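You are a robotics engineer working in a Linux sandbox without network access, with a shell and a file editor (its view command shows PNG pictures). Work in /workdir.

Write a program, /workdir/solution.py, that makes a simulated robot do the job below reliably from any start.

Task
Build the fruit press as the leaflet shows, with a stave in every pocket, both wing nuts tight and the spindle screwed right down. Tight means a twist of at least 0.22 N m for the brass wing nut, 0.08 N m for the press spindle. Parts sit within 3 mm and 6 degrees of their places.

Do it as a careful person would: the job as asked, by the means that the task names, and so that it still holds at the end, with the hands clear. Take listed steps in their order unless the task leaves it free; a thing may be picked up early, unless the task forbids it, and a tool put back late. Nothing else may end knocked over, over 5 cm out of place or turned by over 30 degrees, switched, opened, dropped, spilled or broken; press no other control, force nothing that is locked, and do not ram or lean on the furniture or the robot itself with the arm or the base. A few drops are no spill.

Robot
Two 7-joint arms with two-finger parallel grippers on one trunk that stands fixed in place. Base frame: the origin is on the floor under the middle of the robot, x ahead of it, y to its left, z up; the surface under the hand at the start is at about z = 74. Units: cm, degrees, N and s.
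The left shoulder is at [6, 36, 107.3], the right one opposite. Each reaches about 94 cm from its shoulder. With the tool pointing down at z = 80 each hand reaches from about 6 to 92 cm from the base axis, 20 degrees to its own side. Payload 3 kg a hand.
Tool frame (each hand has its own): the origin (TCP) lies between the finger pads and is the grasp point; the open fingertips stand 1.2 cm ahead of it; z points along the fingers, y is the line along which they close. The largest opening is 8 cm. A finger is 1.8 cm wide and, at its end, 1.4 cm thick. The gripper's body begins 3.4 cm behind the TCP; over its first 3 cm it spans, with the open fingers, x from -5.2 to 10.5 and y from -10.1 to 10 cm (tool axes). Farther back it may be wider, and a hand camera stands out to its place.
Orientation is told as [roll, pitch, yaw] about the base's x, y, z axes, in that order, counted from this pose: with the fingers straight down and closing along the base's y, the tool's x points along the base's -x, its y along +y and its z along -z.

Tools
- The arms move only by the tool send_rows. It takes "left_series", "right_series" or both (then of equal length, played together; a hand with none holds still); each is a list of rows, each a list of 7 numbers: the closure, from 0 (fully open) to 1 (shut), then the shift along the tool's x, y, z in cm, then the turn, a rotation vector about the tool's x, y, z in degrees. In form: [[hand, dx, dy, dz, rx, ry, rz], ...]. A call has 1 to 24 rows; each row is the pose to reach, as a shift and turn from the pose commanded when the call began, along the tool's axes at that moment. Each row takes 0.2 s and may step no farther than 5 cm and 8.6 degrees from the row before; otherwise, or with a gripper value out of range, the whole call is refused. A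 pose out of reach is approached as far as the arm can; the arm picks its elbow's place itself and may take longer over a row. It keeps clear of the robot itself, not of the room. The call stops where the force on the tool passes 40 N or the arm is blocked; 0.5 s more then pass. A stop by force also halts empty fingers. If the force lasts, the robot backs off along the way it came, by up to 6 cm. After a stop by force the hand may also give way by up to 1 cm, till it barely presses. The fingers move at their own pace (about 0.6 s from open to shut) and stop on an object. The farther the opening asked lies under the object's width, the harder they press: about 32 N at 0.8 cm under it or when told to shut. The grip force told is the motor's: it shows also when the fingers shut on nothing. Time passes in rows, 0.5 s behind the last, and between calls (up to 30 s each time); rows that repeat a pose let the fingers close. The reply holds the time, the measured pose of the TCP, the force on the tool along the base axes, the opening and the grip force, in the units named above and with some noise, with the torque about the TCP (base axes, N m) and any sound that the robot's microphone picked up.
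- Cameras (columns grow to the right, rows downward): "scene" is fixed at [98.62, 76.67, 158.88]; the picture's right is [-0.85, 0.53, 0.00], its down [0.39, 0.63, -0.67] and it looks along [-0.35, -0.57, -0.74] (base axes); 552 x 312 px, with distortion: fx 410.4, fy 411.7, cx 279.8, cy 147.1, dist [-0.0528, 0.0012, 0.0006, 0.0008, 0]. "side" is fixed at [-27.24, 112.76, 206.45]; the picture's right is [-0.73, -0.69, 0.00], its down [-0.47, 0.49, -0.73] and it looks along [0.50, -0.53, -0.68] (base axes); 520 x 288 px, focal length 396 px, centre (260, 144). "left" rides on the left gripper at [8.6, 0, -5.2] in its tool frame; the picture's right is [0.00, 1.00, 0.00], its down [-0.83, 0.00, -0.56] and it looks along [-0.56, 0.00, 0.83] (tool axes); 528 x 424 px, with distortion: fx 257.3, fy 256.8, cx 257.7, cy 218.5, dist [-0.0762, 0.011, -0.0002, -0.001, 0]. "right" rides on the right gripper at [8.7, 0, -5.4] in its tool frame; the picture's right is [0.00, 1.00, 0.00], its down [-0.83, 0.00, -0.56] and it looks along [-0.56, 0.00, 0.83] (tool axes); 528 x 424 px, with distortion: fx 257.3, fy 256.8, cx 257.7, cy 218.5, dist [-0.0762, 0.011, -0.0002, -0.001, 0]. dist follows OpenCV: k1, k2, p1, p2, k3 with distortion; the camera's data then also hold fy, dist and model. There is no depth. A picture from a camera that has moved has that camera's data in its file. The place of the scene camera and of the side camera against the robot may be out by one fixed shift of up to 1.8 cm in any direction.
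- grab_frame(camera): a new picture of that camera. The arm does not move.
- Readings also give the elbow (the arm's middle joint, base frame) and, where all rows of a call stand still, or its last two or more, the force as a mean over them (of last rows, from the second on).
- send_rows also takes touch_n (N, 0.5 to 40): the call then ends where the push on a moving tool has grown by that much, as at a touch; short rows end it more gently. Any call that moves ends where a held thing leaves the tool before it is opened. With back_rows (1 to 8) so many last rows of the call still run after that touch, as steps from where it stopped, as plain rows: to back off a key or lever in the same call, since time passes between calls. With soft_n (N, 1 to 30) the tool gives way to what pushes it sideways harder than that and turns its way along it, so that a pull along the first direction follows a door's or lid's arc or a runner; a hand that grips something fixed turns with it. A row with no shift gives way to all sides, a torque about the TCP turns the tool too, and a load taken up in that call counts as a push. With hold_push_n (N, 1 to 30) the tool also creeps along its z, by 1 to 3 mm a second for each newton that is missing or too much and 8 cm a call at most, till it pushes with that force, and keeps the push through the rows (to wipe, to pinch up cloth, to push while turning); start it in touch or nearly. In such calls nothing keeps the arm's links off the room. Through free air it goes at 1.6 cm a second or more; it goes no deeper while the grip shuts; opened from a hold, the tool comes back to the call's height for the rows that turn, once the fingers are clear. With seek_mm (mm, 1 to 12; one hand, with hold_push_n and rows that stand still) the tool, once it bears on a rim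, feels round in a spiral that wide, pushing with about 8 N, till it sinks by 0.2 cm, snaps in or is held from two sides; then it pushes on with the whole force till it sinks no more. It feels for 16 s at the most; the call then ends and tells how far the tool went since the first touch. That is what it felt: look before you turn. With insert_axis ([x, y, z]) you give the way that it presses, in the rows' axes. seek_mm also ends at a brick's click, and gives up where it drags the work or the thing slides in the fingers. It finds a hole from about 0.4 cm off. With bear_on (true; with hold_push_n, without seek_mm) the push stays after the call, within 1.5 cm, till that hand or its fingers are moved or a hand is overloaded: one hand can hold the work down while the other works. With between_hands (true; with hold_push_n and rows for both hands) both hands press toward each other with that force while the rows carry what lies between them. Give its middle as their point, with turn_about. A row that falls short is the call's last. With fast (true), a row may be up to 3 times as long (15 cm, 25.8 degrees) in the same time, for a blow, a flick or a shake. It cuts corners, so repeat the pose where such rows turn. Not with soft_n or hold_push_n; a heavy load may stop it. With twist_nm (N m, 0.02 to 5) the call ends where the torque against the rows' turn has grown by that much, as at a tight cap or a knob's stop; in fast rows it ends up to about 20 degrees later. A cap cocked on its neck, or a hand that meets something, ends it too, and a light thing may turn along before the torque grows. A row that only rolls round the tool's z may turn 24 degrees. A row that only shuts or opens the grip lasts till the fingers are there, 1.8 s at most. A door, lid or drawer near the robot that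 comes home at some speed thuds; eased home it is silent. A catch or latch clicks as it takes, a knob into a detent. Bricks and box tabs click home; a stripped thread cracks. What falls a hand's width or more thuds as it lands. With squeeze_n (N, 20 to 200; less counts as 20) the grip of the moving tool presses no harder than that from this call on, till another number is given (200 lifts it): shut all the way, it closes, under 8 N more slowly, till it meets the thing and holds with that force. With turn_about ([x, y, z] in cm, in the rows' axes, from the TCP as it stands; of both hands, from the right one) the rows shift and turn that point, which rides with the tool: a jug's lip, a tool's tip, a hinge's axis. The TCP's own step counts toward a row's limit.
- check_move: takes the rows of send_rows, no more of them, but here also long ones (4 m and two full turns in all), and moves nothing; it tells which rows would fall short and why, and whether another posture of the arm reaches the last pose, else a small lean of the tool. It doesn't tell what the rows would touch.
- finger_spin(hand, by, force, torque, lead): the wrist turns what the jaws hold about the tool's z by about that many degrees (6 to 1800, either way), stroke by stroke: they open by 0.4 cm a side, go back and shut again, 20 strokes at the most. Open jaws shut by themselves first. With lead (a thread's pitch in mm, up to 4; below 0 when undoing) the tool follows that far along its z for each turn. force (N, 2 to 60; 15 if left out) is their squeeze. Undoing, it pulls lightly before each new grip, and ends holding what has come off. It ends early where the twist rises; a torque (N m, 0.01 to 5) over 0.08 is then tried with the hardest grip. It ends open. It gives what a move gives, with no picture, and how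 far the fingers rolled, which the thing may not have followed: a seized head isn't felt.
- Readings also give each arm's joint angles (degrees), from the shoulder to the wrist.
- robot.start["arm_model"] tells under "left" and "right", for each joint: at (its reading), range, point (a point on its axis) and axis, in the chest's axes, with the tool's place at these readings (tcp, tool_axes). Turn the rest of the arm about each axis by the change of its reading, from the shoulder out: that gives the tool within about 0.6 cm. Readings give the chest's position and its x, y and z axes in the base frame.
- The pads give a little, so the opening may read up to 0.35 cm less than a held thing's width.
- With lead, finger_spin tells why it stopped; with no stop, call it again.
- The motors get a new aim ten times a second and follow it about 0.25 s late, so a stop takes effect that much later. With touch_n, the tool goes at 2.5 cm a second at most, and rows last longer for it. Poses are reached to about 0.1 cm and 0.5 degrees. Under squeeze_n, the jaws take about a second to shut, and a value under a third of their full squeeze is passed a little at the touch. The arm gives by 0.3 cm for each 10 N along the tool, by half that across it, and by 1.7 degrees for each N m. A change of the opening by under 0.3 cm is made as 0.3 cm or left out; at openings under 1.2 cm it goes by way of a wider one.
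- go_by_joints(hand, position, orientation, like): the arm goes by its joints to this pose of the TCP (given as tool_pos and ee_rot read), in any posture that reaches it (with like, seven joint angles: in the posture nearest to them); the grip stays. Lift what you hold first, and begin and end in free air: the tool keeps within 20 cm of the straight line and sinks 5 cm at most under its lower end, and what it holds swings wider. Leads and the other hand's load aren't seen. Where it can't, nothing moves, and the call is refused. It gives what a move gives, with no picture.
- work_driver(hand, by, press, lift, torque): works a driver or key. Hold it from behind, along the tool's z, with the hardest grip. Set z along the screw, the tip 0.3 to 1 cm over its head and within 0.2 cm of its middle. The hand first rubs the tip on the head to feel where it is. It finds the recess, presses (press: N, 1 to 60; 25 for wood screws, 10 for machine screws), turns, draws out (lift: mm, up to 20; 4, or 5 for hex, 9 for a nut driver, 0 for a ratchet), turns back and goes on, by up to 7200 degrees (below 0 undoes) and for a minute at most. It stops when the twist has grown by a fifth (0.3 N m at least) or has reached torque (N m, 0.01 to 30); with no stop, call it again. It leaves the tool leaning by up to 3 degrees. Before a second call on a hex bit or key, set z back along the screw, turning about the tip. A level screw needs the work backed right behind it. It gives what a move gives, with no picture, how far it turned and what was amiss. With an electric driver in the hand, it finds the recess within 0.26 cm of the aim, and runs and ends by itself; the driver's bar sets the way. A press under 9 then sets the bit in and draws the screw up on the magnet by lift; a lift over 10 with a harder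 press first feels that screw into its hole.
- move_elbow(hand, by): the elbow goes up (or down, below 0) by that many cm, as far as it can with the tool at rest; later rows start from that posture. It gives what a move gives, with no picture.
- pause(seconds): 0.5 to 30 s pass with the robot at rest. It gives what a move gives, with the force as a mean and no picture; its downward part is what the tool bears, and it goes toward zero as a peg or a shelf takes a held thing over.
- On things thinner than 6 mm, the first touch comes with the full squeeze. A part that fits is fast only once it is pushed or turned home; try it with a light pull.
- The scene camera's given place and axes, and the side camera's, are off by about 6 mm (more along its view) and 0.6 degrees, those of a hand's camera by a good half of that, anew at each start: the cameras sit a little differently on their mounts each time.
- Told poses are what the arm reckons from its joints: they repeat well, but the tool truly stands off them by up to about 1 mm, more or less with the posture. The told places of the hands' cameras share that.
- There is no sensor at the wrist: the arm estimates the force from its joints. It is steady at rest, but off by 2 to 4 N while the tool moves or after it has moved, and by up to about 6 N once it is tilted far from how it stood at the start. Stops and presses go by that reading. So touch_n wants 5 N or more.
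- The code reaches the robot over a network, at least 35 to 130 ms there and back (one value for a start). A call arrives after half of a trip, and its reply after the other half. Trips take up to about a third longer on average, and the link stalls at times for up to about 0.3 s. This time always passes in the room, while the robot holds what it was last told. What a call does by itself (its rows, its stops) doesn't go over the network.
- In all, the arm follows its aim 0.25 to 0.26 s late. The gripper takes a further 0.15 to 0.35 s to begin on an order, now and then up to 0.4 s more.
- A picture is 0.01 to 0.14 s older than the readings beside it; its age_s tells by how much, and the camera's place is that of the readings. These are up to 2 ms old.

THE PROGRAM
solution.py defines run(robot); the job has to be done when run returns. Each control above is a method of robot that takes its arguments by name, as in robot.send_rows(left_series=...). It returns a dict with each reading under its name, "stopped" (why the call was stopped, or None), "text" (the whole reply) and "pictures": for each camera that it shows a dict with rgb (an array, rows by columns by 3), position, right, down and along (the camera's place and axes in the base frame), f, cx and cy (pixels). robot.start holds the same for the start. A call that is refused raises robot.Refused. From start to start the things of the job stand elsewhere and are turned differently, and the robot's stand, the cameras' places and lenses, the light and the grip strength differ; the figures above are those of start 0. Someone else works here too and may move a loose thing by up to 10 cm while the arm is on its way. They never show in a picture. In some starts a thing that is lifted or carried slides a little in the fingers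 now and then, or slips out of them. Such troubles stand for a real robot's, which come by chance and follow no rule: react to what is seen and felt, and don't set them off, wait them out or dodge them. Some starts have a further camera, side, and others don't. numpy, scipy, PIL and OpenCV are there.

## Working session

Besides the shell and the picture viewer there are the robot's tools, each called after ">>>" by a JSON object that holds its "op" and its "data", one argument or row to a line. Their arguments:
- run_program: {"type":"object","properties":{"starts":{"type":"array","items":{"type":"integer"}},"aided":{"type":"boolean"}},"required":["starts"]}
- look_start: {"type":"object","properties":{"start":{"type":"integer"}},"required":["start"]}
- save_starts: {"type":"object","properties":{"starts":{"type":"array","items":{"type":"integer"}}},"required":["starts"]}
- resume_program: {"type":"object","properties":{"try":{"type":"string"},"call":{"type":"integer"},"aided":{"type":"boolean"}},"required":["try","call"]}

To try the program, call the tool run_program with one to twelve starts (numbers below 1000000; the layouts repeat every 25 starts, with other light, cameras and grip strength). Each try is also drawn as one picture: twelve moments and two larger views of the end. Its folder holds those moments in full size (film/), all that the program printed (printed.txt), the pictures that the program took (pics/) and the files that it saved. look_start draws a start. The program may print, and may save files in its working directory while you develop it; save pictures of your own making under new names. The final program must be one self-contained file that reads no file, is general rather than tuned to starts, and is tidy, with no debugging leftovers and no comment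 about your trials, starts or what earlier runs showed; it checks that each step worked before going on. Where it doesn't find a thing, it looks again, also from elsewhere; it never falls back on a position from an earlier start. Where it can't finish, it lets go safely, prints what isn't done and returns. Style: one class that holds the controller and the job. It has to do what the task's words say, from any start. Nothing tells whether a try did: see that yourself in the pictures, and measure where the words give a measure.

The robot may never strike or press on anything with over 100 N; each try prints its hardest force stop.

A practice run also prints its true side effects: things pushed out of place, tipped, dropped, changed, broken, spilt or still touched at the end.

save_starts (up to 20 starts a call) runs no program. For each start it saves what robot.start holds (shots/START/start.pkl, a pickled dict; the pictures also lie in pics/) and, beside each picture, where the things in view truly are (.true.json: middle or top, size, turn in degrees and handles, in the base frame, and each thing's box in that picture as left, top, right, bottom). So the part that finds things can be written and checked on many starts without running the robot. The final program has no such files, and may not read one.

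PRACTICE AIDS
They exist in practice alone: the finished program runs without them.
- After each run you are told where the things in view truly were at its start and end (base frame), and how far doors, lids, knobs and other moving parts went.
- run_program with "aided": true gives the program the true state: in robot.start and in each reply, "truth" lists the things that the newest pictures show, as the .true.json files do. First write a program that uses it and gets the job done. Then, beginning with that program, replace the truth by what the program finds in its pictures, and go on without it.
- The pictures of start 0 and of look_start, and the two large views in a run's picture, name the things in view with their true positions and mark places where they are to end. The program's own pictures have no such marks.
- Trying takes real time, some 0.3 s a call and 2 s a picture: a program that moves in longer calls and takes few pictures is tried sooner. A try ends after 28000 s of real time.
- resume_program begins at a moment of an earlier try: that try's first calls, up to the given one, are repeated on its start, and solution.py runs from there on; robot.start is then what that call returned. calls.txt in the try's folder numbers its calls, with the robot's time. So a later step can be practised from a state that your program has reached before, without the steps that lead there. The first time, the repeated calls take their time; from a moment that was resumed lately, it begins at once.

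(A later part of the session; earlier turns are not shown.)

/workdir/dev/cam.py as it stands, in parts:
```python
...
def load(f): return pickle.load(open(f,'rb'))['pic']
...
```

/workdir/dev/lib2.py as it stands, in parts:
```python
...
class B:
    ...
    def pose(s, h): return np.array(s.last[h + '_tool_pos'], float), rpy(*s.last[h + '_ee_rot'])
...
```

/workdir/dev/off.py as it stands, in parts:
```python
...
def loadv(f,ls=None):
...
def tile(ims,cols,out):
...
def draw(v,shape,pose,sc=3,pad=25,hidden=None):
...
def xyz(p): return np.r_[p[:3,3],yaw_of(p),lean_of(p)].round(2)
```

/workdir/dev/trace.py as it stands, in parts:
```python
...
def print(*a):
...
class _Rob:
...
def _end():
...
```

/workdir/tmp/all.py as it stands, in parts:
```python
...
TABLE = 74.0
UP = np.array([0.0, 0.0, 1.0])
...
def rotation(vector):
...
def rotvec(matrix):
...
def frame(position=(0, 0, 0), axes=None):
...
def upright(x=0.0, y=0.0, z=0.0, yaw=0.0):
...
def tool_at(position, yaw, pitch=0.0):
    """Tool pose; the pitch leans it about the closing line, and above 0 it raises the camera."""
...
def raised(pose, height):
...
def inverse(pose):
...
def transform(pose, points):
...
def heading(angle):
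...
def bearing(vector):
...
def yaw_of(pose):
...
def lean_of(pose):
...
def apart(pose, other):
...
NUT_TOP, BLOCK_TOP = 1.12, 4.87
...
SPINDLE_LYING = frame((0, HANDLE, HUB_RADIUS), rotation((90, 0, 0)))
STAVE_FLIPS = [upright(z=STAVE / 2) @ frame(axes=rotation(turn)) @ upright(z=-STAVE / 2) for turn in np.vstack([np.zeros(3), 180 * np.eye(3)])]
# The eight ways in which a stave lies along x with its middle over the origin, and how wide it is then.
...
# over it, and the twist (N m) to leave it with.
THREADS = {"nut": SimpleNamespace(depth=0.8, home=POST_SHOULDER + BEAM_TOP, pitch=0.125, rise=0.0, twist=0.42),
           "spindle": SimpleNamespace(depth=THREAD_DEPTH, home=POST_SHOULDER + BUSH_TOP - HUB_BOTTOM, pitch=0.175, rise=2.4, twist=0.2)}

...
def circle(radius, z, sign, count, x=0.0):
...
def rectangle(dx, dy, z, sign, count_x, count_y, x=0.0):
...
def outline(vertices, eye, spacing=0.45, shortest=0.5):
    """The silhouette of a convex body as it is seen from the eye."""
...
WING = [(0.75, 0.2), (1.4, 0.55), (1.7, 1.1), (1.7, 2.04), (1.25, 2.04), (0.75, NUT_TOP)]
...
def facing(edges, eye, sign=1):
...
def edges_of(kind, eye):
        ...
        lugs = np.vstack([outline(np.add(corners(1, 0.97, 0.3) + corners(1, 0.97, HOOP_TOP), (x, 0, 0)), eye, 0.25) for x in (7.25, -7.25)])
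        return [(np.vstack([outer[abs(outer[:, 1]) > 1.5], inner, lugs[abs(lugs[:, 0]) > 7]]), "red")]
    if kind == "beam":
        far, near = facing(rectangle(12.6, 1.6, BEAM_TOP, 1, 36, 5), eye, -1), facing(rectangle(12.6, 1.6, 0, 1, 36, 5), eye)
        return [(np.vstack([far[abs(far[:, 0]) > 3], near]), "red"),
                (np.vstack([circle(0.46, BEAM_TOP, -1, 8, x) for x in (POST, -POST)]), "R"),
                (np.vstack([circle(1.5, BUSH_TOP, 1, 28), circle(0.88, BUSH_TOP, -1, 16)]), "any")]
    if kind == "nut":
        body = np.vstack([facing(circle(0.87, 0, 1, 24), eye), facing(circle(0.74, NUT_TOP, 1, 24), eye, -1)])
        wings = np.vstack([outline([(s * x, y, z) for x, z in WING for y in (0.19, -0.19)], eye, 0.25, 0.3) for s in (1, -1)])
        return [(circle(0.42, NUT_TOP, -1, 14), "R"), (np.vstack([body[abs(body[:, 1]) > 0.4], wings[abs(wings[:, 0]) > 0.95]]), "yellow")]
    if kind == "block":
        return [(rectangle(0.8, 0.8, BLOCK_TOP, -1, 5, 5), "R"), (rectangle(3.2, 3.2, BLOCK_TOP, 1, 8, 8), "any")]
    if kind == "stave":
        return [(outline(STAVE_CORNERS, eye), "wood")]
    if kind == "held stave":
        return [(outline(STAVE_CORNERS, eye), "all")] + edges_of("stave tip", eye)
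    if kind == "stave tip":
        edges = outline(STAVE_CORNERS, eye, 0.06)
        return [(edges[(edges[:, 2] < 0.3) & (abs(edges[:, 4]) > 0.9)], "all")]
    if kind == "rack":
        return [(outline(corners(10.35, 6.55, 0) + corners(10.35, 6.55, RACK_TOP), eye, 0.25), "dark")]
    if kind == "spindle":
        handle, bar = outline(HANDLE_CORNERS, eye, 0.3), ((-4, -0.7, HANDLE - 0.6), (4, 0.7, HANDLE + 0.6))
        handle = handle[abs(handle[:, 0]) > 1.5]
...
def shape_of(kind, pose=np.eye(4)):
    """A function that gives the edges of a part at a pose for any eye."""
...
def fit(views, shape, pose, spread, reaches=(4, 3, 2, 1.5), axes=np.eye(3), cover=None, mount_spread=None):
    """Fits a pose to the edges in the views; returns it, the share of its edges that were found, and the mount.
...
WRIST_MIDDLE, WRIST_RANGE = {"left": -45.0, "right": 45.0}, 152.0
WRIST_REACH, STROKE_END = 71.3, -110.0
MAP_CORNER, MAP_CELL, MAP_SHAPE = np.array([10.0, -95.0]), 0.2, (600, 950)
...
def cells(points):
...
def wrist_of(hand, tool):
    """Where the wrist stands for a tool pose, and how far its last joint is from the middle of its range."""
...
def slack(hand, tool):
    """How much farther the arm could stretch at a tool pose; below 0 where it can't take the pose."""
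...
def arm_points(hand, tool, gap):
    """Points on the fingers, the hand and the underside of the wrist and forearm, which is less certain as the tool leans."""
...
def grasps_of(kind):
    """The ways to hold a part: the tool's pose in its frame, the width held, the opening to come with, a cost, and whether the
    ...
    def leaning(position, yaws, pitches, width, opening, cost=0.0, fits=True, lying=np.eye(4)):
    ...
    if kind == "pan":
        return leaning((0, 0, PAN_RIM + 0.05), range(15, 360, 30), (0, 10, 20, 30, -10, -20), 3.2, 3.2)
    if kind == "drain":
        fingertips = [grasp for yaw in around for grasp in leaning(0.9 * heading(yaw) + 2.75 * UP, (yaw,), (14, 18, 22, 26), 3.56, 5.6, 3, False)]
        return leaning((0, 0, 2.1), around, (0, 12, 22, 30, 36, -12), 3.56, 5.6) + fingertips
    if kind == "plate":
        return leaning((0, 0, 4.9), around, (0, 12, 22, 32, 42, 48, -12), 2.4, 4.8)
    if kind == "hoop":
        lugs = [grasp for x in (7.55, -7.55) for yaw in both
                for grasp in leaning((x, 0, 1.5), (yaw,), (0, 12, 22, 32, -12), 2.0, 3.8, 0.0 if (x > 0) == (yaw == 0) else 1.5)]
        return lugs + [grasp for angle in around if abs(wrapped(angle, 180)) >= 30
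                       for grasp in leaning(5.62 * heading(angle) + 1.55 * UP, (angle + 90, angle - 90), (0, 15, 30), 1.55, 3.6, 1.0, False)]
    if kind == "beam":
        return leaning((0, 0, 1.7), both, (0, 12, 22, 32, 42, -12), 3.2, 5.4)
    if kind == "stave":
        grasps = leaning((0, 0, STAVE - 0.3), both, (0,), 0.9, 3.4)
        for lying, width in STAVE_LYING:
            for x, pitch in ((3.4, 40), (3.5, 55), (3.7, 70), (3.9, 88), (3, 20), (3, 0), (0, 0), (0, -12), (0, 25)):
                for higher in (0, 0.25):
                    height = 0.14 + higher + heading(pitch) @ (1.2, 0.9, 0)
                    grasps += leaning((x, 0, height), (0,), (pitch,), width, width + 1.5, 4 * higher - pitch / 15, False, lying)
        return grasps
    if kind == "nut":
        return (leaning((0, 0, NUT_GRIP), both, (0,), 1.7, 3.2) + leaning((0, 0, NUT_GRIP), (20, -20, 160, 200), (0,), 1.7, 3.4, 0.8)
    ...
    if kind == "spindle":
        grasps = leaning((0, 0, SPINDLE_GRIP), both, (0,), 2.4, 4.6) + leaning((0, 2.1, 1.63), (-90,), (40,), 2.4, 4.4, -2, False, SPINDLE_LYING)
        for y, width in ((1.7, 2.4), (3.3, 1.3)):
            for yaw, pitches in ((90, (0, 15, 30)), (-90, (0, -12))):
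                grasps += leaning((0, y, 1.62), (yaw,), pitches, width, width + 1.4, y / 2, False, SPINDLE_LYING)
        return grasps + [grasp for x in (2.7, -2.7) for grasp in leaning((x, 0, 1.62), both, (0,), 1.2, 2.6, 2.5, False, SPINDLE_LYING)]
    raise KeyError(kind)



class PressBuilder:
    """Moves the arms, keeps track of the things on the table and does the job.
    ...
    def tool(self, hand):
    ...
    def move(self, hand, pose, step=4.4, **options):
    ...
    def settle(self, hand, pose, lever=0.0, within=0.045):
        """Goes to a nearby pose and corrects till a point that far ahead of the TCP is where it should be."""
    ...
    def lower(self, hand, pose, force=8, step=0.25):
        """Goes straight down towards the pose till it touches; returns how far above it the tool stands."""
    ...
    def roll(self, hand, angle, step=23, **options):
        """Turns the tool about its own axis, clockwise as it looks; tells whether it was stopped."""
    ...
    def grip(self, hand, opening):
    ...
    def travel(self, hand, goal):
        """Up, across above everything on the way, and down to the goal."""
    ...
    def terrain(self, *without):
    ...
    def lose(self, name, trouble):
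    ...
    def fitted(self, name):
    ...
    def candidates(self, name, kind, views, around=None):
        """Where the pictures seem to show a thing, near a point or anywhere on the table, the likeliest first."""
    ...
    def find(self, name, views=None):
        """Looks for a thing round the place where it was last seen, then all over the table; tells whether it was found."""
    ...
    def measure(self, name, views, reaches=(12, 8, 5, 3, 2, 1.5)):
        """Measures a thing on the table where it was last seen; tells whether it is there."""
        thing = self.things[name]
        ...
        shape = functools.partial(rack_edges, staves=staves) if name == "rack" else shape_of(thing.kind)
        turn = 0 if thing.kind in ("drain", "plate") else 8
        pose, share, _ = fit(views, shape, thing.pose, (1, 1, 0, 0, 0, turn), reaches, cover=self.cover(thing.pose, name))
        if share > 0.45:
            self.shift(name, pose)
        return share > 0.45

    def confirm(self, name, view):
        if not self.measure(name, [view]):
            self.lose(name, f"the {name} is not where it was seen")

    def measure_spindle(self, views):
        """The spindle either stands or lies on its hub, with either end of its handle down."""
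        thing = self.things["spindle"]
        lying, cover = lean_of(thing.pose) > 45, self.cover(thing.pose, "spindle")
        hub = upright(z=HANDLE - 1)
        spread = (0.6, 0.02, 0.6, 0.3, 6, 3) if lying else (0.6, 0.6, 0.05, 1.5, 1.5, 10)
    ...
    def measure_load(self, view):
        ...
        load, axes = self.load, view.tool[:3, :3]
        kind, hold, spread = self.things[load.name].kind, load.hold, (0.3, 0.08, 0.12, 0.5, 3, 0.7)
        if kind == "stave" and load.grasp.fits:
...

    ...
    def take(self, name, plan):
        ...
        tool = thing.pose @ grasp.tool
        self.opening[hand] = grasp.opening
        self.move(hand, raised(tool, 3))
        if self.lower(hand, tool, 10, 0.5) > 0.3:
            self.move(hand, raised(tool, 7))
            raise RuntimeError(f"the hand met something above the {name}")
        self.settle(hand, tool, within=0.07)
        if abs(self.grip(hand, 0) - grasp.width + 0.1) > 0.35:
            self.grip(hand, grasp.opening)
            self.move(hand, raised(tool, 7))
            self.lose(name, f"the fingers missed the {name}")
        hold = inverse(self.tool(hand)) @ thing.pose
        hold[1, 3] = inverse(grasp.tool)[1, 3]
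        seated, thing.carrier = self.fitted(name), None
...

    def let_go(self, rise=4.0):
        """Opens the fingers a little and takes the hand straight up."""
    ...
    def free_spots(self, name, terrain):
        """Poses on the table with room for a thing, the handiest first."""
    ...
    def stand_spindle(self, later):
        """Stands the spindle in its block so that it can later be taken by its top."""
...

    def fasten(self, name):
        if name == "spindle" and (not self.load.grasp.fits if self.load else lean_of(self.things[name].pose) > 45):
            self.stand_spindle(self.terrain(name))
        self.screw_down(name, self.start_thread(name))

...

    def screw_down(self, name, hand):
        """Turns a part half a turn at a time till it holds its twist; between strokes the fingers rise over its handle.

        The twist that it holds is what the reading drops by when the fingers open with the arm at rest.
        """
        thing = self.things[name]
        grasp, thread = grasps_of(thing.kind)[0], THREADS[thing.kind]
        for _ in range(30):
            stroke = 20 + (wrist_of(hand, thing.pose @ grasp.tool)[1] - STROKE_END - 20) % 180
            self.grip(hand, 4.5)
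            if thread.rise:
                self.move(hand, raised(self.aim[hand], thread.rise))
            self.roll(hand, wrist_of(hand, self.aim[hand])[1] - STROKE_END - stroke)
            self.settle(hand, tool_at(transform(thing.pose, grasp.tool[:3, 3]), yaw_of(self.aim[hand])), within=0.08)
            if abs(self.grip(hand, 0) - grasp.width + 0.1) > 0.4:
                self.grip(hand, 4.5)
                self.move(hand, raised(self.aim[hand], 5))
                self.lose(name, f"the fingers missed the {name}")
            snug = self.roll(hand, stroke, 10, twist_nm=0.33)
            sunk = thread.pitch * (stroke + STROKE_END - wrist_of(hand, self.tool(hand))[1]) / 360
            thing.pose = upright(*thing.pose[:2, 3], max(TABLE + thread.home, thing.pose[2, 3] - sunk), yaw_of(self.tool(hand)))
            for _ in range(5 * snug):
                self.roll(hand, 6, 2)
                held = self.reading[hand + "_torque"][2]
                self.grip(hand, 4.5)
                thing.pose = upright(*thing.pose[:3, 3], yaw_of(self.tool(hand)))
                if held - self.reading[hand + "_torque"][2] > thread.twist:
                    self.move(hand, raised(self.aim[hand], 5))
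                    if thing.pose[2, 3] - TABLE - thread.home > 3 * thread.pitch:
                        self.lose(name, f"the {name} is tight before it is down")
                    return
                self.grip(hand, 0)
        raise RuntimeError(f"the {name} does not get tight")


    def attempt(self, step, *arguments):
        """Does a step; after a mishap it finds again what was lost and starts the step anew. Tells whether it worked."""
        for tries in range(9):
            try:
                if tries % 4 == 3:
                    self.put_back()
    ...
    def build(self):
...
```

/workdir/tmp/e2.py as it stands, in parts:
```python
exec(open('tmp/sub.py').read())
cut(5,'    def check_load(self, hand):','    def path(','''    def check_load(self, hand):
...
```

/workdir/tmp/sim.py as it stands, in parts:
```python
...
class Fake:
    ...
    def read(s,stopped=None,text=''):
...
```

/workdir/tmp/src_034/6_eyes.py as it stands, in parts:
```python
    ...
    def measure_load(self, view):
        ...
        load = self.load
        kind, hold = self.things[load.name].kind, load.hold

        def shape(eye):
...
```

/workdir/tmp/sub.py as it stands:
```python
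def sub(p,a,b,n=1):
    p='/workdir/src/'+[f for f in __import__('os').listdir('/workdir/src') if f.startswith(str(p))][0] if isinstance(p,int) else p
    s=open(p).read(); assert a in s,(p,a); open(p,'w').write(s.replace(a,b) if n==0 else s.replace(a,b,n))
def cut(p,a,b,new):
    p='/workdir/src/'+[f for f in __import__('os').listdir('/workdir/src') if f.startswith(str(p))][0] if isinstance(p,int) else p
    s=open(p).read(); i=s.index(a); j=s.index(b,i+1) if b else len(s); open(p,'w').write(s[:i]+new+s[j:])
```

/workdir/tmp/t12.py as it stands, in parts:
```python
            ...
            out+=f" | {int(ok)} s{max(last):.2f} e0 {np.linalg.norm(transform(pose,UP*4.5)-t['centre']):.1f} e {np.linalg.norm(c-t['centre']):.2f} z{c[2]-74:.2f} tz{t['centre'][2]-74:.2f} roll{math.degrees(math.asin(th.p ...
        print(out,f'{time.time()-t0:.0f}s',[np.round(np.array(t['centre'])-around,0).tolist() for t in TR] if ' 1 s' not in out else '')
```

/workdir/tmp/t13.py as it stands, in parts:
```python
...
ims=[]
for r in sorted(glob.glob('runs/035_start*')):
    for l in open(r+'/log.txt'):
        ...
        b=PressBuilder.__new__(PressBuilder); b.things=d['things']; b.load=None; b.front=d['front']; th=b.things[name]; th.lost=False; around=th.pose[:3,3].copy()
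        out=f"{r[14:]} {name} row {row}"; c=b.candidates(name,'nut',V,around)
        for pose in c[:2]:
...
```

```bash
cd /workdir && grep -A12 "fingers missed the spindle" runs/036_start21/log.txt | grep -v "fit share" | cut -c1-150; grep -A30 "fingers missed the spindle" runs/036_start21/log.txt | grep -m1 took | cut -c1-120; cat > tmp/e.py <<'EOF'
exec(open('tmp/sub.py').read())
cut(4,'''        lugs = [grasp for x in (7.55''','''        return lugs + [''','''        lugs = [grasp for side in (1, -1) for yaw in both for pitch, x, z in ((0, 7.6, 1.5), (12, 7.7, 1.5), (22, 7.85, 1.6), (32, 8.0, 1.65), (-12, 7.7, 1.5))
                for grasp in leaning((side * x, 0, z), (yaw,), (pitch,), 2.0, 3.8, 0.0 if (side > 0) == (yaw == 0) else 1.5)]
''')
sub(4,"leaning(5.62 * heading(angle) + 1.55 * UP,","leaning(5.62 * heading(angle) + 1.64 * UP,")
cut(4,'''        for y, width in ((1.7, 2.4), (3.3, 1.3)):''','''        return grasps + [grasp for x in (2.7''','''        for yaw, pitch, y in ((90, 0, 1.9), (90, 15, 2.1), (90, 30, 2.25), (-90, 0, 1.9), (-90, -12, 2.15)):
            for shift, width in ((0, 2.4), (1.5, 1.3)):
                grasps += leaning((0, y + shift, 1.63), (yaw,), (pitch,), width, width + 1.4, (1.7 + shift) / 2, False, SPINDLE_LYING)
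''')
sub(7,'''        self.opening[hand] = grasp.opening
        self.move(hand, raised(tool, 3))
        if self.lower(hand, tool, 10, 0.5) > 0.3:
            self.move(hand, raised(tool, 7))
''','''        self.grip(hand, grasp.opening)
        if self.move(hand, raised(tool, 3), 1.8) or self.lower(hand, tool, 10, 0.5) > 0.3:
            self.move(hand, raised(tool, 7))
            grasp.cost += 2
''')
sub(6,"kind, hold, spread = self.things[load.name].kind, load.hold, (0.3, 0.08, 0.12, 0.5, 3, 0.7)",
 "kind, hold = self.things[load.name].kind, load.hold\n        spread = (0.3, 0.08, 0.12, 0.5, 3, 5 if kind in THREADS and load.grasp.fits else 0.7)")
EOF
python3 tmp/e.py; python3 tmp/t15.py | grep -v drain
```

```text
Trouble: the fingers missed the spindle.
  took spindle cost 1.1 at [ 60.73 -35.57  75.2  -17.56  90.  ] c151 t250.2 r [  59.44  -39.54   78.15 -107.5    40.1 ] 
spindle [  0.     2.1    1.63 -90.    40.  ] w 2.4 open 4.4 cost 0.7 descend 0.14 closing 0.14 table 0.13
spindle [ 0.    1.9   1.63 90.    0.  ] w 2.4 open 3.8 cost 0.8 descend 0.40 closing 0.25 table 0.43
spindle [ 0.    2.1   1.63 90.   15.  ] w 2.4 open 3.8 cost 1.9 descend 0.32 closing 0.25 table 0.24
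spindle [ 0.    3.6   1.63 90.   15.  ] w 1.3 open 2.7 cost 2.6 descend 0.45 closing 0.28 table 0.24
spindle [ 0.    2.25  1.63 90.   30.  ] w 2.4 open 3.8 cost 2.9 descend 0.27 closing 0.25 table 0.14
spindle [ 0.    3.75  1.63 90.   30.  ] w 1.3 open 2.7 cost 3.6 descend 0.40 closing 0.28 table 0.14
spindle [  0.     2.15   1.63 -90.    12.  ] w 2.4 open 3.8 cost 1.6 descend 0.42 closing 0.25 table 0.27
spindle [  0.     0.43   4.2  -90.    50.  ] w 2.4 open 4.4 cost 0.7 descend 0.01 closing 0.14 table -1.35
hoop [ 7.7  0.   1.5  0.  12. ] w 2.0 open 3.8 cost 0.8 descend 0.44 closing 0.25 table 0.14
hoop [ 7.85  0.    1.6   0.   22.  ] w 2.0 open 3.8 cost 1.5 descend 0.44 closing 0.25 table 0.15
hoop [   7.7    0.     1.5 -180.    12. ] w 2.0 open 3.8 cost 2.3 descend 0.44 closing 0.25 table 0.14
hoop [   4.87    2.81    1.64 -240.     30.  ] w 1.55 open 3.6 cost 3.0 descend 0.80 closing 0.15 table 0.15
beam [ 0.   0.   1.7  0.  42. ] w 3.2 open 5.4 cost 2.8 descend 0.09 closing 0.09 table 0.21
```

```bash
cd /workdir && grep -B3 "slipped out" runs/036_start*/log.txt | grep -v "fit share" | grep -v "^--" | grep -v lower | cut -c10-190; for s in 15 16 19 24; do grep -A40 "slipped out" runs/036_start$s/log.txt | grep took | cut -c1-100 | head -3; done
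```

```text
start15/log.txt-    roll 250 -> -110 c476 t763.8 r [ 55.5   13.87  90.81 -20.4    0.72] F[-1.5, -0.5, 3.9] M[-0.01, -0.02, 0.08] gap 1.58
start15/log.txt-      !! 479 send_rows ['stopped in row 4 (right hand): the held thing left the tool; the commanded pose is now the measured one']
start15/log.txt:Trouble: the first nut slipped out of the fingers.
start15/log.txt-    roll 250 -> -112 c571 t947.0 r [ 72.13  -0.54  90.83 -38.7    0.51] F[-1.3, -2.6, 5.2] M[-0.04, -0.03, 0.04] gap 1.57
start15/log.txt-      !! 574 send_rows ['stopped in row 3 (right hand): the held thing left the tool; the commanded pose is now the measured one']
start15/log.txt:Trouble: the second nut slipped out of the fingers.
start16/log.txt-  took hoop cost 2.1 at [ 79.5  -32.95  74.    11.05   0.  ] c358 t574.0 r [  72.08  -34.46   78.03 -169.2     0.22] F[-0.2, -0.3, -1.5] M[0.15, -0.13, 0.03] gap 1.9
start16/log.txt-      !! 359 send_rows ['stopped in row 4 (right hand): the held thing left the tool; the commanded pose is now the measured one']
start16/log.txt:Trouble: the hoop slipped out of the fingers.
start19/log.txt-  took spindle cost 2.6 at [ 66.85 -10.03  75.2  -71.51  90.  ] c146 t241.5 r [  59.97   -9.48   78.07 -251.5     0.22] F[-0.4, 0.4, -4.0] M[0.07, -0.07, -0.24] gap 
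start19/log.txt-      !! 147 send_rows ['stopped in row 4 (right hand): the held thing left the tool; the commanded pose is now the measured one']
start19/log.txt:Trouble: the spindle slipped out of the fingers.
start24/log.txt-  took hoop cost 2.3 at [ 86.81 -20.68  74.     3.32   0.  ] c392 t603.4 r [  79.25  -21.07   78.03 -176.8     0.14] F[-0.6, 0.2, -1.1] M[-0.08, 0.16, -0.06] gap 1.9
start24/log.txt-      !! 393 send_rows ['stopped in row 3 (right hand): the held thing left the tool; the commanded pose is now the measured one']
start24/log.txt:Trouble: the hoop slipped out of the fingers.
  took first nut cost 1.5 at [  55.53   13.81   89.33 -197.21    0.  ] c493 t792.4 l [  55.51   13.8
  took second nut cost 1.4 at [ 68.87 -28.6   74.    86.22   0.  ] c563 t930.7 r [ 68.88 -28.55  77.
  took second nut cost 1.5 at [  72.09   -0.47   89.27 -218.56    0.  ] c587 t970.3 r [72.07 -0.5  9
  took hoop cost 2.1 at [ 79.62 -33.16  74.    13.33   0.  ] c380 t612.0 r [  72.26  -34.88   77.96 
  took plate cost 2.7 at [85.2  28.08 74.    0.    0.  ] c402 t649.3 l [ 85.22  28.08  81.41 -45.1  
  took beam cost 0.1 at [ 73.08 -53.12  74.    36.47   0.  ] c421 t684.6 r [ 73.03 -53.12  78.18  36
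  took spindle cost 3.2 at [ 66.46 -11.49  75.2  -99.5   90.  ] c166 t274.0 r [  61.96  -10.79   78.
  took spindle cost 0.7 at [  59.75  -35.74   75.2  -235.55   90.  ] c179 t297.2 r [ 63.2  -33.36  7
  took hoop cost 2.3 at [ 85.93 -20.61  74.     3.89   0.  ] c412 t637.3 r [  78.32  -21.17   77.96 
  took plate cost 2.2 at [83.05 48.77 74.    0.    0.  ] c434 t672.8 l [ 83.02  48.87  81.42 -30.3  
  took beam cost 0.1 at [  74.49  -37.79   74.   -204.91    0.  ] c453 t708.3 r [ 74.46 -37.83  78.1
```

```bash
cd /workdir && cat > tmp/e.py <<'EOF'
exec(open('tmp/sub.py').read())
cut(8,"    def screw_down(",None,'''    def screw_down(self, name, hand):
        """Turns a part half a turn at a time till it holds its twist; between strokes the fingers rise over its handle."""
        thing = self.things[name]
        grasp, thread = grasps_of(thing.kind)[0], THREADS[thing.kind]

        def check(sound, trouble):
            if not sound:
                self.grip(hand, 4.5)
                self.move(hand, raised(self.aim[hand], 5))
                self.things["pan"].lost = True
                self.lose(name, trouble)

        for _ in range(30):
            stroke = 20 + (wrist_of(hand, thing.pose @ grasp.tool)[1] - STROKE_END - 20) % 180
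            self.grip(hand, 4.5)
            if thread.rise:
                self.move(hand, raised(self.aim[hand], thread.rise))
            self.roll(hand, wrist_of(hand, self.aim[hand])[1] - STROKE_END - stroke)
            self.settle(hand, tool_at(transform(thing.pose, grasp.tool[:3, 3]), yaw_of(self.aim[hand])), within=0.08)
            check(abs(self.grip(hand, 0) - grasp.width + 0.1) < 0.4, f"the fingers missed the {name}")
            snug = self.roll(hand, stroke, 10, twist_nm=0.33)
            sunk = thread.pitch * (stroke + STROKE_END - wrist_of(hand, self.tool(hand))[1]) / 360
            thing.pose = upright(*thing.pose[:2, 3], max(TABLE + thread.home, thing.pose[2, 3] - sunk), yaw_of(self.tool(hand)))
            check("force on the tool" not in self.reading["text"], f"the {name} pushed the hand aside")
            for _ in range(5 * snug):
                twist = self.try_twist(hand)
                thing.pose = upright(*thing.pose[:3, 3], yaw_of(self.tool(hand)))
                if twist > thread.twist:
                    check(thing.pose[2, 3] - TABLE - thread.home < 3 * thread.pitch, f"the {name} is tight before it is down")
                    return self.move(hand, raised(self.aim[hand], 5))
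                self.grip(hand, 0)
        raise RuntimeError(f"the {name} does not get tight")

    def try_twist(self, hand):
        """Turns on a little and opens the fingers; the fall of the torque and the arm's springing back both tell the twist that was held."""
        self.roll(hand, 6, 2)
        torque, wound = self.reading[hand + "_torque"][2], self.tool(hand)
        self.grip(hand, 4.5)
        return (torque - self.reading[hand + "_torque"][2] + rotvec(inverse(wound) @ self.tool(hand))[2] / ARM_GIVE) / 2
''')
sub(2,'pitch=0.125, rise=0.0, twist=0.42','pitch=0.125, rise=0.0, twist=0.45')
sub(2,'rise=2.4, twist=0.2)','rise=2.4, twist=0.25)')
sub(4,'WRIST_REACH, STROKE_END = 71.3, -110.0','WRIST_REACH, STROKE_END, ARM_GIVE = 71.3, -110.0, 1.7')
EOF
python3 tmp/e.py; cat >> dev/trace.py <<'EOF'
_tw=PressBuilder.try_twist
def _twist(s,h):
    g=s.grip; R=[]
    def gg(hh,o): R.extend([s.reading[h+'_torque'][2],s.tool(h)]); return g(hh,o)
    s.grip=gg; r=_tw(s,h); del s.grip
    print(f"    twist {r:.2f} drop {R[0]-s.reading[h+'_torque'][2]:.2f} spring {rotvec(inverse(R[1])@s.tool(h))[2]/1.7:.2f}"); return r
PressBuilder.try_twist=_twist
EOF
cat > dev/x7.py <<'EOF'
def run(robot):
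    b=PressBuilder(_Rob(robot)); rg=np.random.default_rng(int(robot.start['pictures']['left']['rgb'].sum())%100000)
    todo={f'stave {k}':int(rg.integers(8,14)) for k in rg.choice(12,2,replace=False)+1}
    for n in rg.choice(['drain','hoop','plate','beam','first nut','spindle','spindle'],2,replace=False): todo[str(n)]=int(rg.integers(7,12))
    print('PLAN',todo); _bi.print('PLAN',todo); tk=PressBuilder.take
    def take(s,n,p):
        if n in todo and not s.fitted(n) and (n!='spindle' or p.grasp.fits or rg.random()<.5): s.robot.drop=todo.pop(n)
        return tk(s,n,p)
    PressBuilder.take=take
    try: b.build()
    except Exception: print(_tb.format_exc())
    _end()
EOF
grep -n "def send_rows" -A30 tmp/sim.py | head -60
```

```text
14:    def send_rows(s,**k):
15-        h='left' if 'left_series' in k else 'right'; p0=s.p[h]; s.n+=1
16-        for r in k[h+'_series']:
17-            q=p0@frame(r[1:4],rotation(r[4:7])); s.g[h]=8*(1-r[0]) if r[0]<1 else s.width-.1
18-            w_,r_=wrist_of(h,q); sl=WRIST_REACH-np.linalg.norm(w_-SHOULDERS[h]) if abs(r_)<162 else -99
19-            if sl<-1.0:
20-                s.notes.append(f'REACH {h} {xyz(q)} {sl:.1f} w{wrist_of(h,q)[1]:.0f}'); return s.read(None,'out of reach')
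21-            s.p[h]=q
22-        return s.read('x' if k.get('touch_n')==9 or 'twist_nm' in k else None)
23-def sim(i):
24-    R=Fake(); b=PressBuilder(R); b.front,th=pickle.load(open(f'tmp/st{i%100}.pkl','rb')); log=[]
25-    if i>=100:
26-        rg=np.random.default_rng(i)
27-        for n in th:
28-            if th[n].kind in('stave','leaflet','rack'): continue
29-            for _ in range(20):
30-                q=nudged(th[n].pose,np.r_[rg.normal(0,1,2),0,0,0,rg.normal(0,12)]); T=terrain_of([t for m,t in th.items() if m!=n]); P=transform(q,SOLIDS[th[n].kind])
31-                if (T.slim[cells(P)]<=np.maximum(P[:,2],TABLE)+.01).all() and transform(q,SOLIDS[th[n].kind].mean(0))[0]>b.front+1.5: th[n].pose=q; break
32-    b.survey=lambda:setattr(b,'things',th); b.find=lambda *a:True; ac=np.concatenate([transform(t.pose,SOLIDS[t.kind])[:,1] for t in th.values()]); b.sides=pickle.load(open('tmp/sides.pkl','rb'))[i%100]
33-    b.look=lambda h:1; b.measure=lambda *a:True; b.measure_load=lambda v:True; b.fit_pan=lambda *a:True
34-    tk=b.take
35-    def take(n,p):
36-        R.width=p.grasp.width; tk(n,p)
37-        if V or b.things[n].kind!='stave' or p.cost>4.2: log.append(f"{n[:6]}:{p.hand[0]}{lean_of(b.things[n].pose@p.grasp.tool):.0f}/{p.cost:.1f}")
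38-    b.screw_down=lambda n,h,*a:b.grip(h,4.5)
39-    dp=b.draw_pan_in; b.draw_pan_in=lambda:(log.append('PULL'),dp())
40-    b.take=take; sd=b.set_down
41-    def set_down(g): log.append(f'>({g[0,3]:.0f},{g[1,3]:.0f})'); sd(g)
42-    b.set_down=set_down; wp=b.workplace
43-    def workplace(c=()):
44-        r=wp(c); log.append('pan NONE' if r is None else f"pan {r.hold and r.hold[1][0]}/{r.cost:.0f} {(r.goal-b.things['pan'].pose)[:2,3].round(0)} {wrapped(yaw_of(r.goal)-yaw_of(b.things['pan'].pose)):.0f}"); return r
```

```bash
cd /workdir && cat > tmp/e.py <<'EOF'
exec(open('tmp/sub.py').read())
cut(2,'''        body = np.vstack([facing(circle(0.87, 0, 1, 24), eye)''','''    if kind == "block":
        return [(rectangle(0.8''','''        wings = np.vstack([outline([(s * x, y, z) for x, z in WING for y in (0.19, -0.19)], eye, 0.25, 0.3) for s in (1, -1)])
        wings = wings[abs(wings[:, 0]) > 0.95]
        if eye[2] < 0.25 * np.linalg.norm(eye) or abs(eye[1]) > 0.9 * np.linalg.norm(eye):
            body = outline(np.vstack([circle(0.87, 0, 1, 12), circle(0.74, NUT_TOP, 1, 12)])[:, :3], eye, 0.2, 0.1)
            return [(np.vstack([body[(abs(body[:, 0]) < 0.5) | (body[:, 2] < 0.1)], wings]), "yellow")]
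        body = np.vstack([facing(circle(0.87, 0, 1, 24), eye), facing(circle(0.74, NUT_TOP, 1, 24), eye, -1)])
        return [(circle(0.42, NUT_TOP, -1, 14), "R"), (np.vstack([body[abs(body[:, 1]) > 0.4], wings]), "yellow")]
''')
EOF
python3 tmp/e.py; cat > tmp/t16.py <<'EOF'
exec(open('dev/off.py').read())
ims=[]
for r,a,name in (('035_start15',77,'first nut'),('035_start19',78,'first nut')):
    V=[loadv(f'runs/{r}/v{k:03d}*') for k in range(a,a+4)]; d=V[0].d
    b=PressBuilder.__new__(PressBuilder); b.things=d['things']; b.load=None; b.front=d['front']; th=b.things[name]; th.lost=False; around=th.pose[:3,3].copy()
    c=b.candidates(name,'nut',V,around)[0]; R=[]
    mid=upright(z=1.0)
    for yaw in range(0,360,30):
        st=upright(*c[:2,3],74.8,yaw)@frame(axes=rotation((97,0,0)))
        R.append(fit(V,shape_of('nut',inverse(mid)),st,(1,1,.3,10,10,20),(12,8,5,3,2,1.5)))
    R.sort(key=lambda x:-x[1])
    for p,s,_ in R[:3]: print(r,f'{s:.2f}',p[:3,3]-c[:3,3],'axes z',p[2,:3],np.degrees(np.arcsin(p[2,:3])),bearing(p[:3,2]))
    for v in V: ims.append(cv2.resize(draw(v,shape_of('nut'),R[0][0]@inverse(mid),6,30),(330,330)))
tile(ims,4,'tmp/a.png')
EOF
python3 tmp/t16.py
```

```text
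035_start15 0.91 [ 0.298 -0.053  0.679] axes z [-0.015  0.843 -0.538] [ -0.853  57.452 -32.534] 17.484428202160878
035_start15 0.91 [ 0.298 -0.053  0.681] axes z [-0.014  0.843 -0.538] [ -0.802  57.414 -32.573] 17.483446976641467
035_start15 0.91 [ 0.298 -0.052  0.68 ] axes z [-0.016  0.843 -0.538] [ -0.894  57.464 -32.521] 17.403886756599473
035_start19 0.95 [0.219 0.124 0.797] axes z [ 0.28   0.951 -0.129] [16.284 72.035 -7.383] 33.75190099414277
035_start19 0.95 [0.219 0.123 0.797] axes z [ 0.28   0.951 -0.129] [16.269 72.042 -7.398] 33.83862940486974
035_start19 0.95 [0.216 0.131 0.797] axes z [ 0.277  0.953 -0.126] [16.094 72.275 -7.231] 33.19250131565702
```

View /workdir/tmp/a.png

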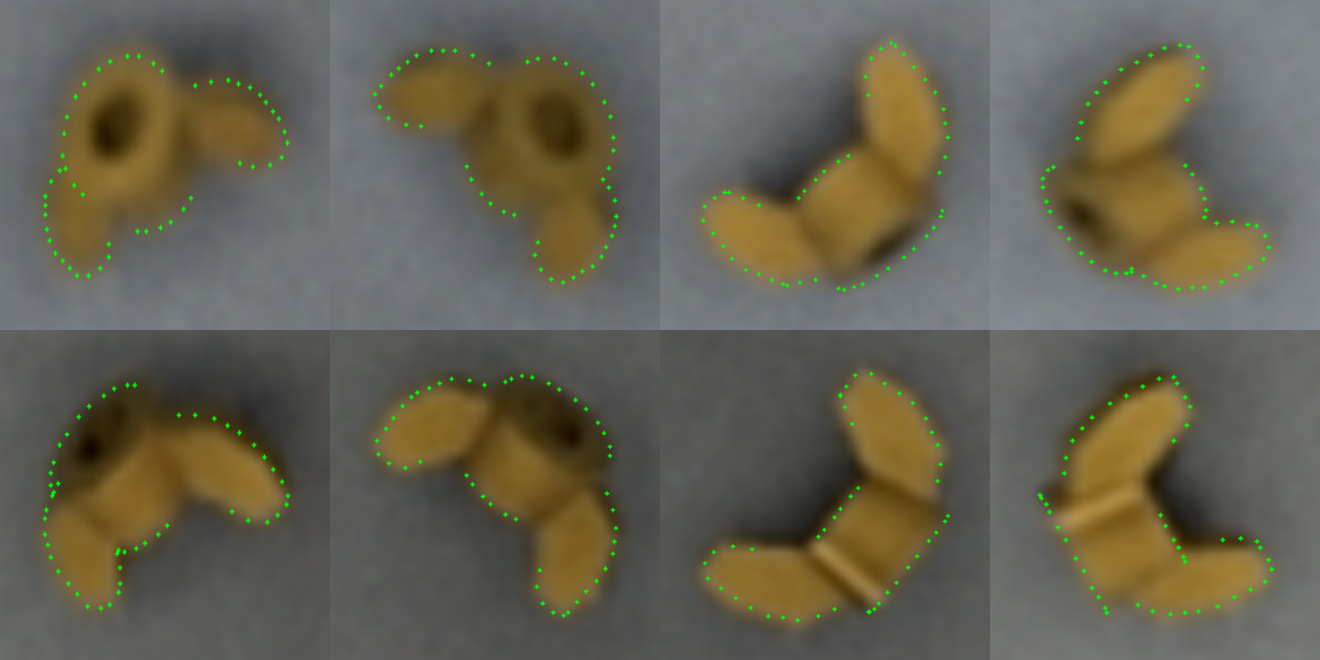

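```bash
cd /workdir && cat > tmp/e.py <<'EOF'
exec(open('tmp/sub.py').read())
sub(2,'STAVE_FLIPS = [','NUT_LYING = [frame(UP * height, rotation((lean, 0, 0))) @ upright(z=-1) for height, lean in ((0.8, 97), (0.68, 122))]\nSTAVE_FLIPS = [')
sub(6,'''        turn = 0 if thing.kind in ("drain", "plate") else 8
        pose, share, _ = fit(views, shape, thing.pose, (1, 1, 0, 0, 0, turn), reaches, cover=self.cover(thing.pose, name))
        if share > 0.45:
            self.shift(name, pose)
        return share > 0.45
''','''        turn = 0 if thing.kind in ("drain", "plate") else 8
        pose, share, _ = fit(views, shape, thing.pose, (1, 1, 0, 0, 0, turn), reaches, cover=self.cover(thing.pose, name))
        if share > 0.45:
            self.shift(name, pose)
        return share > 0.45 or thing.kind == "nut" and self.measure_fallen_nut(name, views)

    def measure_fallen_nut(self, name, views):
        thing = self.things[name]
        cover = self.cover(thing.pose, name)
        pose, share, _ = best_fit(fit(views, shape_of("nut"), upright(*thing.pose[:2, 3], TABLE, yaw) @ lying, (1, 1, 0.05, 8, 8, 20),
                                      (12, 8, 5, 3, 2, 1.5), cover=cover) for lying in NUT_LYING for yaw in range(0, 360, 30))
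        if share > 0.75:
            thing.pose = pose
        return share > 0.75
''')
sub(8,'''    def fasten(self, name):
        if name == "spindle" and (not self.load.grasp.fits if self.load else lean_of(self.things[name].pose) > 45):
            self.stand_spindle(self.terrain(name))
''','''    def right_nut(self, name):
        """Takes a nut that lies on its side by the tips of its wings, and tips it so far that it settles on its foot."""
        thing, grasps = self.things[name], []
        wings = bearing(thing.pose[:3, 2])
        for yaw, pitch in ((wings, 46), (wings + 180, -22)):
            cos, sin, _ = heading(abs(pitch))
            corner = transform(thing.pose, UP * 1.4) * (1, 1, 0) + UP * (TABLE + 0.14)
            tool = tool_at(corner + UP * (1.2 * cos + 0.9 * sin) + heading(wings) * (1.2 * sin - 0.9 * cos), yaw, pitch)
            grasps.append(SimpleNamespace(tool=inverse(thing.pose) @ tool, width=3.4, opening=4.8, cost=0.0, fits=False))
        spots = self.free_spots(name, self.terrain(name))[:80]
        for lean in range(10, 50, 6):
            plan = self.plan(name, [spot @ upright(z=1.2, yaw=yaw) @ frame(axes=rotation((lean, 0, 0))) for spot in spots for yaw in (0, 180)], grasps)
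            if plan:
                self.take(name, plan)
                self.travel(plan.hand, plan.goal @ plan.grasp.tool)
                self.let_go()
                break
        if not self.find(name) or lean_of(thing.pose) > 30:
            raise RuntimeError(f"the {name} does not stand on its foot")

    def fasten(self, name):
        thing = self.things[name]
        if name == "spindle" and (not self.load.grasp.fits if self.load else lean_of(thing.pose) > 45):
            self.stand_spindle(self.terrain(name))
        elif not self.load and not thing.lost and lean_of(thing.pose) > 30:
            self.right_nut(name)
''')
EOF
python3 tmp/e.py; cat > tmp/t17.py <<'EOF'
exec(open('dev/off.py').read())
_b=best_fit; last=[]
def best_fit(f): r=_b(f); last.append(round(r[1],2)); return r
for r in sorted(glob.glob('runs/035_start*')):
    for l in open(r+'/log.txt'):
        if not (l.startswith('CASE') and 'nut' in l): continue
        _,name,row,a,z=l.split(); name=name.replace('_',' '); V=[loadv(f'{r}/v{k:03d}*') for k in range(int(a),int(z)+1)]; d=V[0].d
        b=PressBuilder.__new__(PressBuilder); b.things=d['things']; b.load=None; b.front=d['front']; th=b.things[name]; th.lost=False; around=th.pose[:3,3].copy()
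        out=f"{r[14:]} {name}"; t0=time.time()
        for pose in b.candidates(name,'nut',V[:2],around):
            th.pose=pose; last.clear(); ok=b.measure(name,V[:1]); out+=f" | {int(ok)} {last} {lean_of(th.pose):.0f}"
            if ok and lean_of(th.pose)>30:
                b.sides=(-65,60); b.take=lambda n,p:print('   take',p.hand,xyz(th.pose@p.grasp.tool),'goal',xyz(p.goal),xyz(p.goal@p.grasp.tool)); b.travel=lambda *a:0; b.let_go=lambda:0; b.find=lambda n:False
                try: b.right_nut(name)
                except RuntimeError: pass
        print(out,f'{time.time()-t0:.0f}s')
EOF
python3 tmp/t17.py
```

```text
13 first nut | 1 [] 0 | 0 [0.4] 0 | 0 [0.42] 0 2s
13 second nut | 1 [] 0 | 1 [] 0 | 0 [0.52] 0 1s
14 first nut | 1 [] 0 | 0 [0.74] 0 | 0 [0.59] 0 2s
14 second nut | 1 [] 0 | 1 [] 0 | 0 [0.27] 0 1s
   take right [  56.11  -34.61   75.59 -160.72   22.  ] goal [ 51.98 -35.27  75.2  -28.83  46.  ] [ 52.22 -34.9   76.17  60.06  52.78]
15 first nut | 1 [0.98] 59 | 1 [] 0 | 0 [0.46] 0 2s
15 second nut | 1 [] 0 | 1 [1.0] 58 | 0 [0.46] 0 2s
16 first nut | 1 [] 0 | 0 [0.55] 0 | 0 [0.63] 0 2s
16 second nut | 1 [] 0 | 1 [0.92] 76 | 0 [0.52] 0 2s
17 first nut | 1 [] 0 | 0 [0.64] 0 | 0 [0.62] 0 2s
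17 second nut | 1 [] 0 | 1 [] 0 | 0 [0.5] 0 1s
19 first nut | 1 [0.98] 82 | 0 [0.55] 0 | 0 [0.59] 0 3s
19 second nut | 1 [] 0 | 0 [0.43] 0 | 0 [0.32] 0 2s
21 first nut | 1 [] 0 | 0 [0.41] 0 | 0 [0.32] 0 1s
21 second nut | 1 [] 0 | 1 [] 0 | 0 [0.41] 0 1s
```

```bash
cd /workdir && cat > tmp/e.py <<'EOF'
exec(open('tmp/sub.py').read())
sub(6,'share > 0.75','share > 0.82',0)
sub(8,'''        wings = bearing(thing.pose[:3, 2])
''','''        wings = bearing(thing.pose[:3, 2])
        level = frame(thing.pose[:3, 3], rotation(UP * (wings + 90)) @ rotation((math.degrees(math.acos(thing.pose[2, 2])), 0, 0)))
''')
sub(8,"tool=inverse(thing.pose) @ tool, width=3.4","tool=inverse(level) @ tool, width=3.4")
sub(8,'''        spots = self.free_spots(name, self.terrain(name))[:80]
''','''        thing.pose, spots = level, self.free_spots(name, self.terrain(name))[:80]
''')
EOF
python3 tmp/e.py; sed -i 's/                try: b.right_nut(name)/                pl=PressBuilder.plan; b.plan=lambda n,g,gs:(print("     picks",[round(awkwardness(h,th.pose@x.tool,4.8,b.terrain(n)),1) for h in SHOULDERS for x in gs],xyz(th.pose)) if lean_of(g[0])<11 else 0,pl(b,n,g,gs))[1]\n                try: b.right_nut(name)/' tmp/t17.py; python3 tmp/t17.py | grep -B0 -A0 -E "take|picks|1 \[[01]"
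```

```text
     picks [inf, inf, inf, 0.8] [ 55.34 -34.88  74.91 -70.72  59.24]
   take right [  56.11  -34.61   75.59 -160.72   22.  ] goal [ 51.98 -35.27  75.2  -28.83  46.  ] [ 52.19 -34.88  76.17  61.17  52.76]
15 first nut | 1 [0.98] 59 | 1 [] 0 | 0 [0.46] 0 2s
     picks [inf, inf, inf, inf] [ 55.25 -34.89  74.92 -71.64  58.11]
15 second nut | 1 [] 0 | 1 [1.0] 58 | 0 [0.46] 0 2s
--
     picks [inf, inf, inf, inf] [ 54.11 -41.55  74.9   64.58  75.69]
16 second nut | 1 [] 0 | 1 [0.92] 76 | 0 [0.52] 0 2s
--
     picks [inf, inf, inf, inf] [ 74.97 -24.32  74.9  -57.15  82.06]
19 first nut | 1 [0.98] 82 | 0 [0.55] 0 | 0 [0.59] 0 3s
```

```bash
cd /workdir && cat > tmp/t18.py <<'EOF'
exec(open('dev/off.py').read())
for r,a,name in (('035_start15',82,'second nut'),('035_start16',73,'second nut'),('035_start19',78,'first nut')):
    V=[loadv(f'runs/{r}/v{k:03d}*') for k in range(a,a+4)]; d=V[0].d
    b=PressBuilder.__new__(PressBuilder); b.things=d['things']; b.load=None; b.front=d['front']; th=b.things[name]; th.lost=False; around=th.pose[:3,3].copy()
    for pose in b.candidates(name,'nut',V[:2],around):
        th.pose=pose
        if b.measure(name,V[:1]) and lean_of(th.pose)>30: break
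    print(r,xyz(th.pose),{n:np.round(t.pose[:2,3]-th.pose[:2,3]).tolist() for n,t in b.things.items() if apart(t.pose,th.pose)<20 and t.kind!='stave'})
    wings=bearing(th.pose[:3,2]); T=b.terrain(name)
    for yaw,pitch in ((wings,46),(wings+180,-22),(wings,30),(wings+180,-10),(wings,0),(wings+180,0)):
        cos,sin,_=heading(abs(pitch)); corner=transform(th.pose,UP*1.4)*(1,1,0)+UP*(TABLE+.14); tool=tool_at(corner+UP*(1.2*cos+.9*sin)+heading(wings)*(1.2*sin-.9*cos),yaw,pitch)
        P=arm_points('right',tool,4.8); c=P[:,2]-T.slim[cells(P)]; k=c.argmin()
        print(f'   {yaw:.0f} {pitch} slack {slack("right",tool):.1f} w{wrist_of("right",tool)[1]:.0f} clear {c[k]:.2f}',transform(inverse(tool),P[k]),T.slim[cells(P)][k])
EOF
python3 tmp/t18.py
```

```text
035_start15 [ 55.25 -34.89  74.92 -74.01  58.11] {'block': [6.0, 17.0], 'first nut': [-2.0, 3.0], 'second nut': [0.0, 0.0], 'spindle': [3.0, 14.0]}
   18 46 slack 11.5 w-31 clear -0.94 [0.45 3.9  1.2 ] 76.05
   198 -22 slack 21.1 w149 clear -1.40 [-0.45  -3.525  1.2  ] 76.05
   18 30 slack 17.9 w-31 clear -1.24 [0.45 3.9  1.2 ] 76.05
   198 -10 slack 25.7 w150 clear -1.68 [-0.45  -3.525  1.2  ] 76.05
   18 0 slack 29.0 w-28 clear -1.91 [0.9   2.775 1.2  ] 76.05
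   198 0 slack 29.0 w152 clear -1.91 [-0.9   -2.775  1.2  ] 76.05
035_start16 [ 54.11 -41.55  74.9   21.06  75.69] {'block': [4.0, 15.0], 'first nut': [13.0, 7.0], 'second nut': [0.0, 0.0], 'spindle': [-1.0, 15.0]}
   155 46 slack 37.0 w72 clear -4.33 [ -2.  -10.1  -3.4] 80.87602
   335 -22 slack 35.7 w-73 clear -1.83 [ 3.2 10.1 -5. ] 80.85901
   155 30 slack 36.7 w101 clear -2.84 [-2.    -9.554 -3.933] 80.8794
   335 -10 slack 33.3 w-67 clear -0.33 [ 3.2   10.1   -5.714] 80.877716
   155 0 slack 30.5 w116 clear 0.14 [-0.9  2.4  1.2] 74.0
   335 0 slack 30.5 w-64 clear 0.14 [-0.9  2.4  1.2] 74.0
035_start19 [  74.97  -24.32   74.9  -121.44   82.06] {'hoop': [15.0, -6.0], 'block': [-8.0, 9.0], 'first nut': [0.0, 0.0], 'spindle': [-8.0, 14.0]}
   33 46 slack -8.5 w-23 clear 0.14 [-0.9  2.4  1.2] 74.0
   213 -22 slack -99.0 w156 clear 0.06 [ -0.5 -10.1  -3.4] 78.87
   33 30 slack -2.3 w-24 clear 0.14 [-0.9  2.4  1.2] 74.0
   213 -10 slack -99.0 w157 clear -0.13 [  0.5 -10.1  -3.4] 78.87
   33 0 slack 8.7 w-22 clear -0.13 [-0.5    8.462 -3.4  ] 78.87
   213 0 slack -99.0 w158 clear -0.13 [ -2.  -10.1  -3.4] 78.87
```

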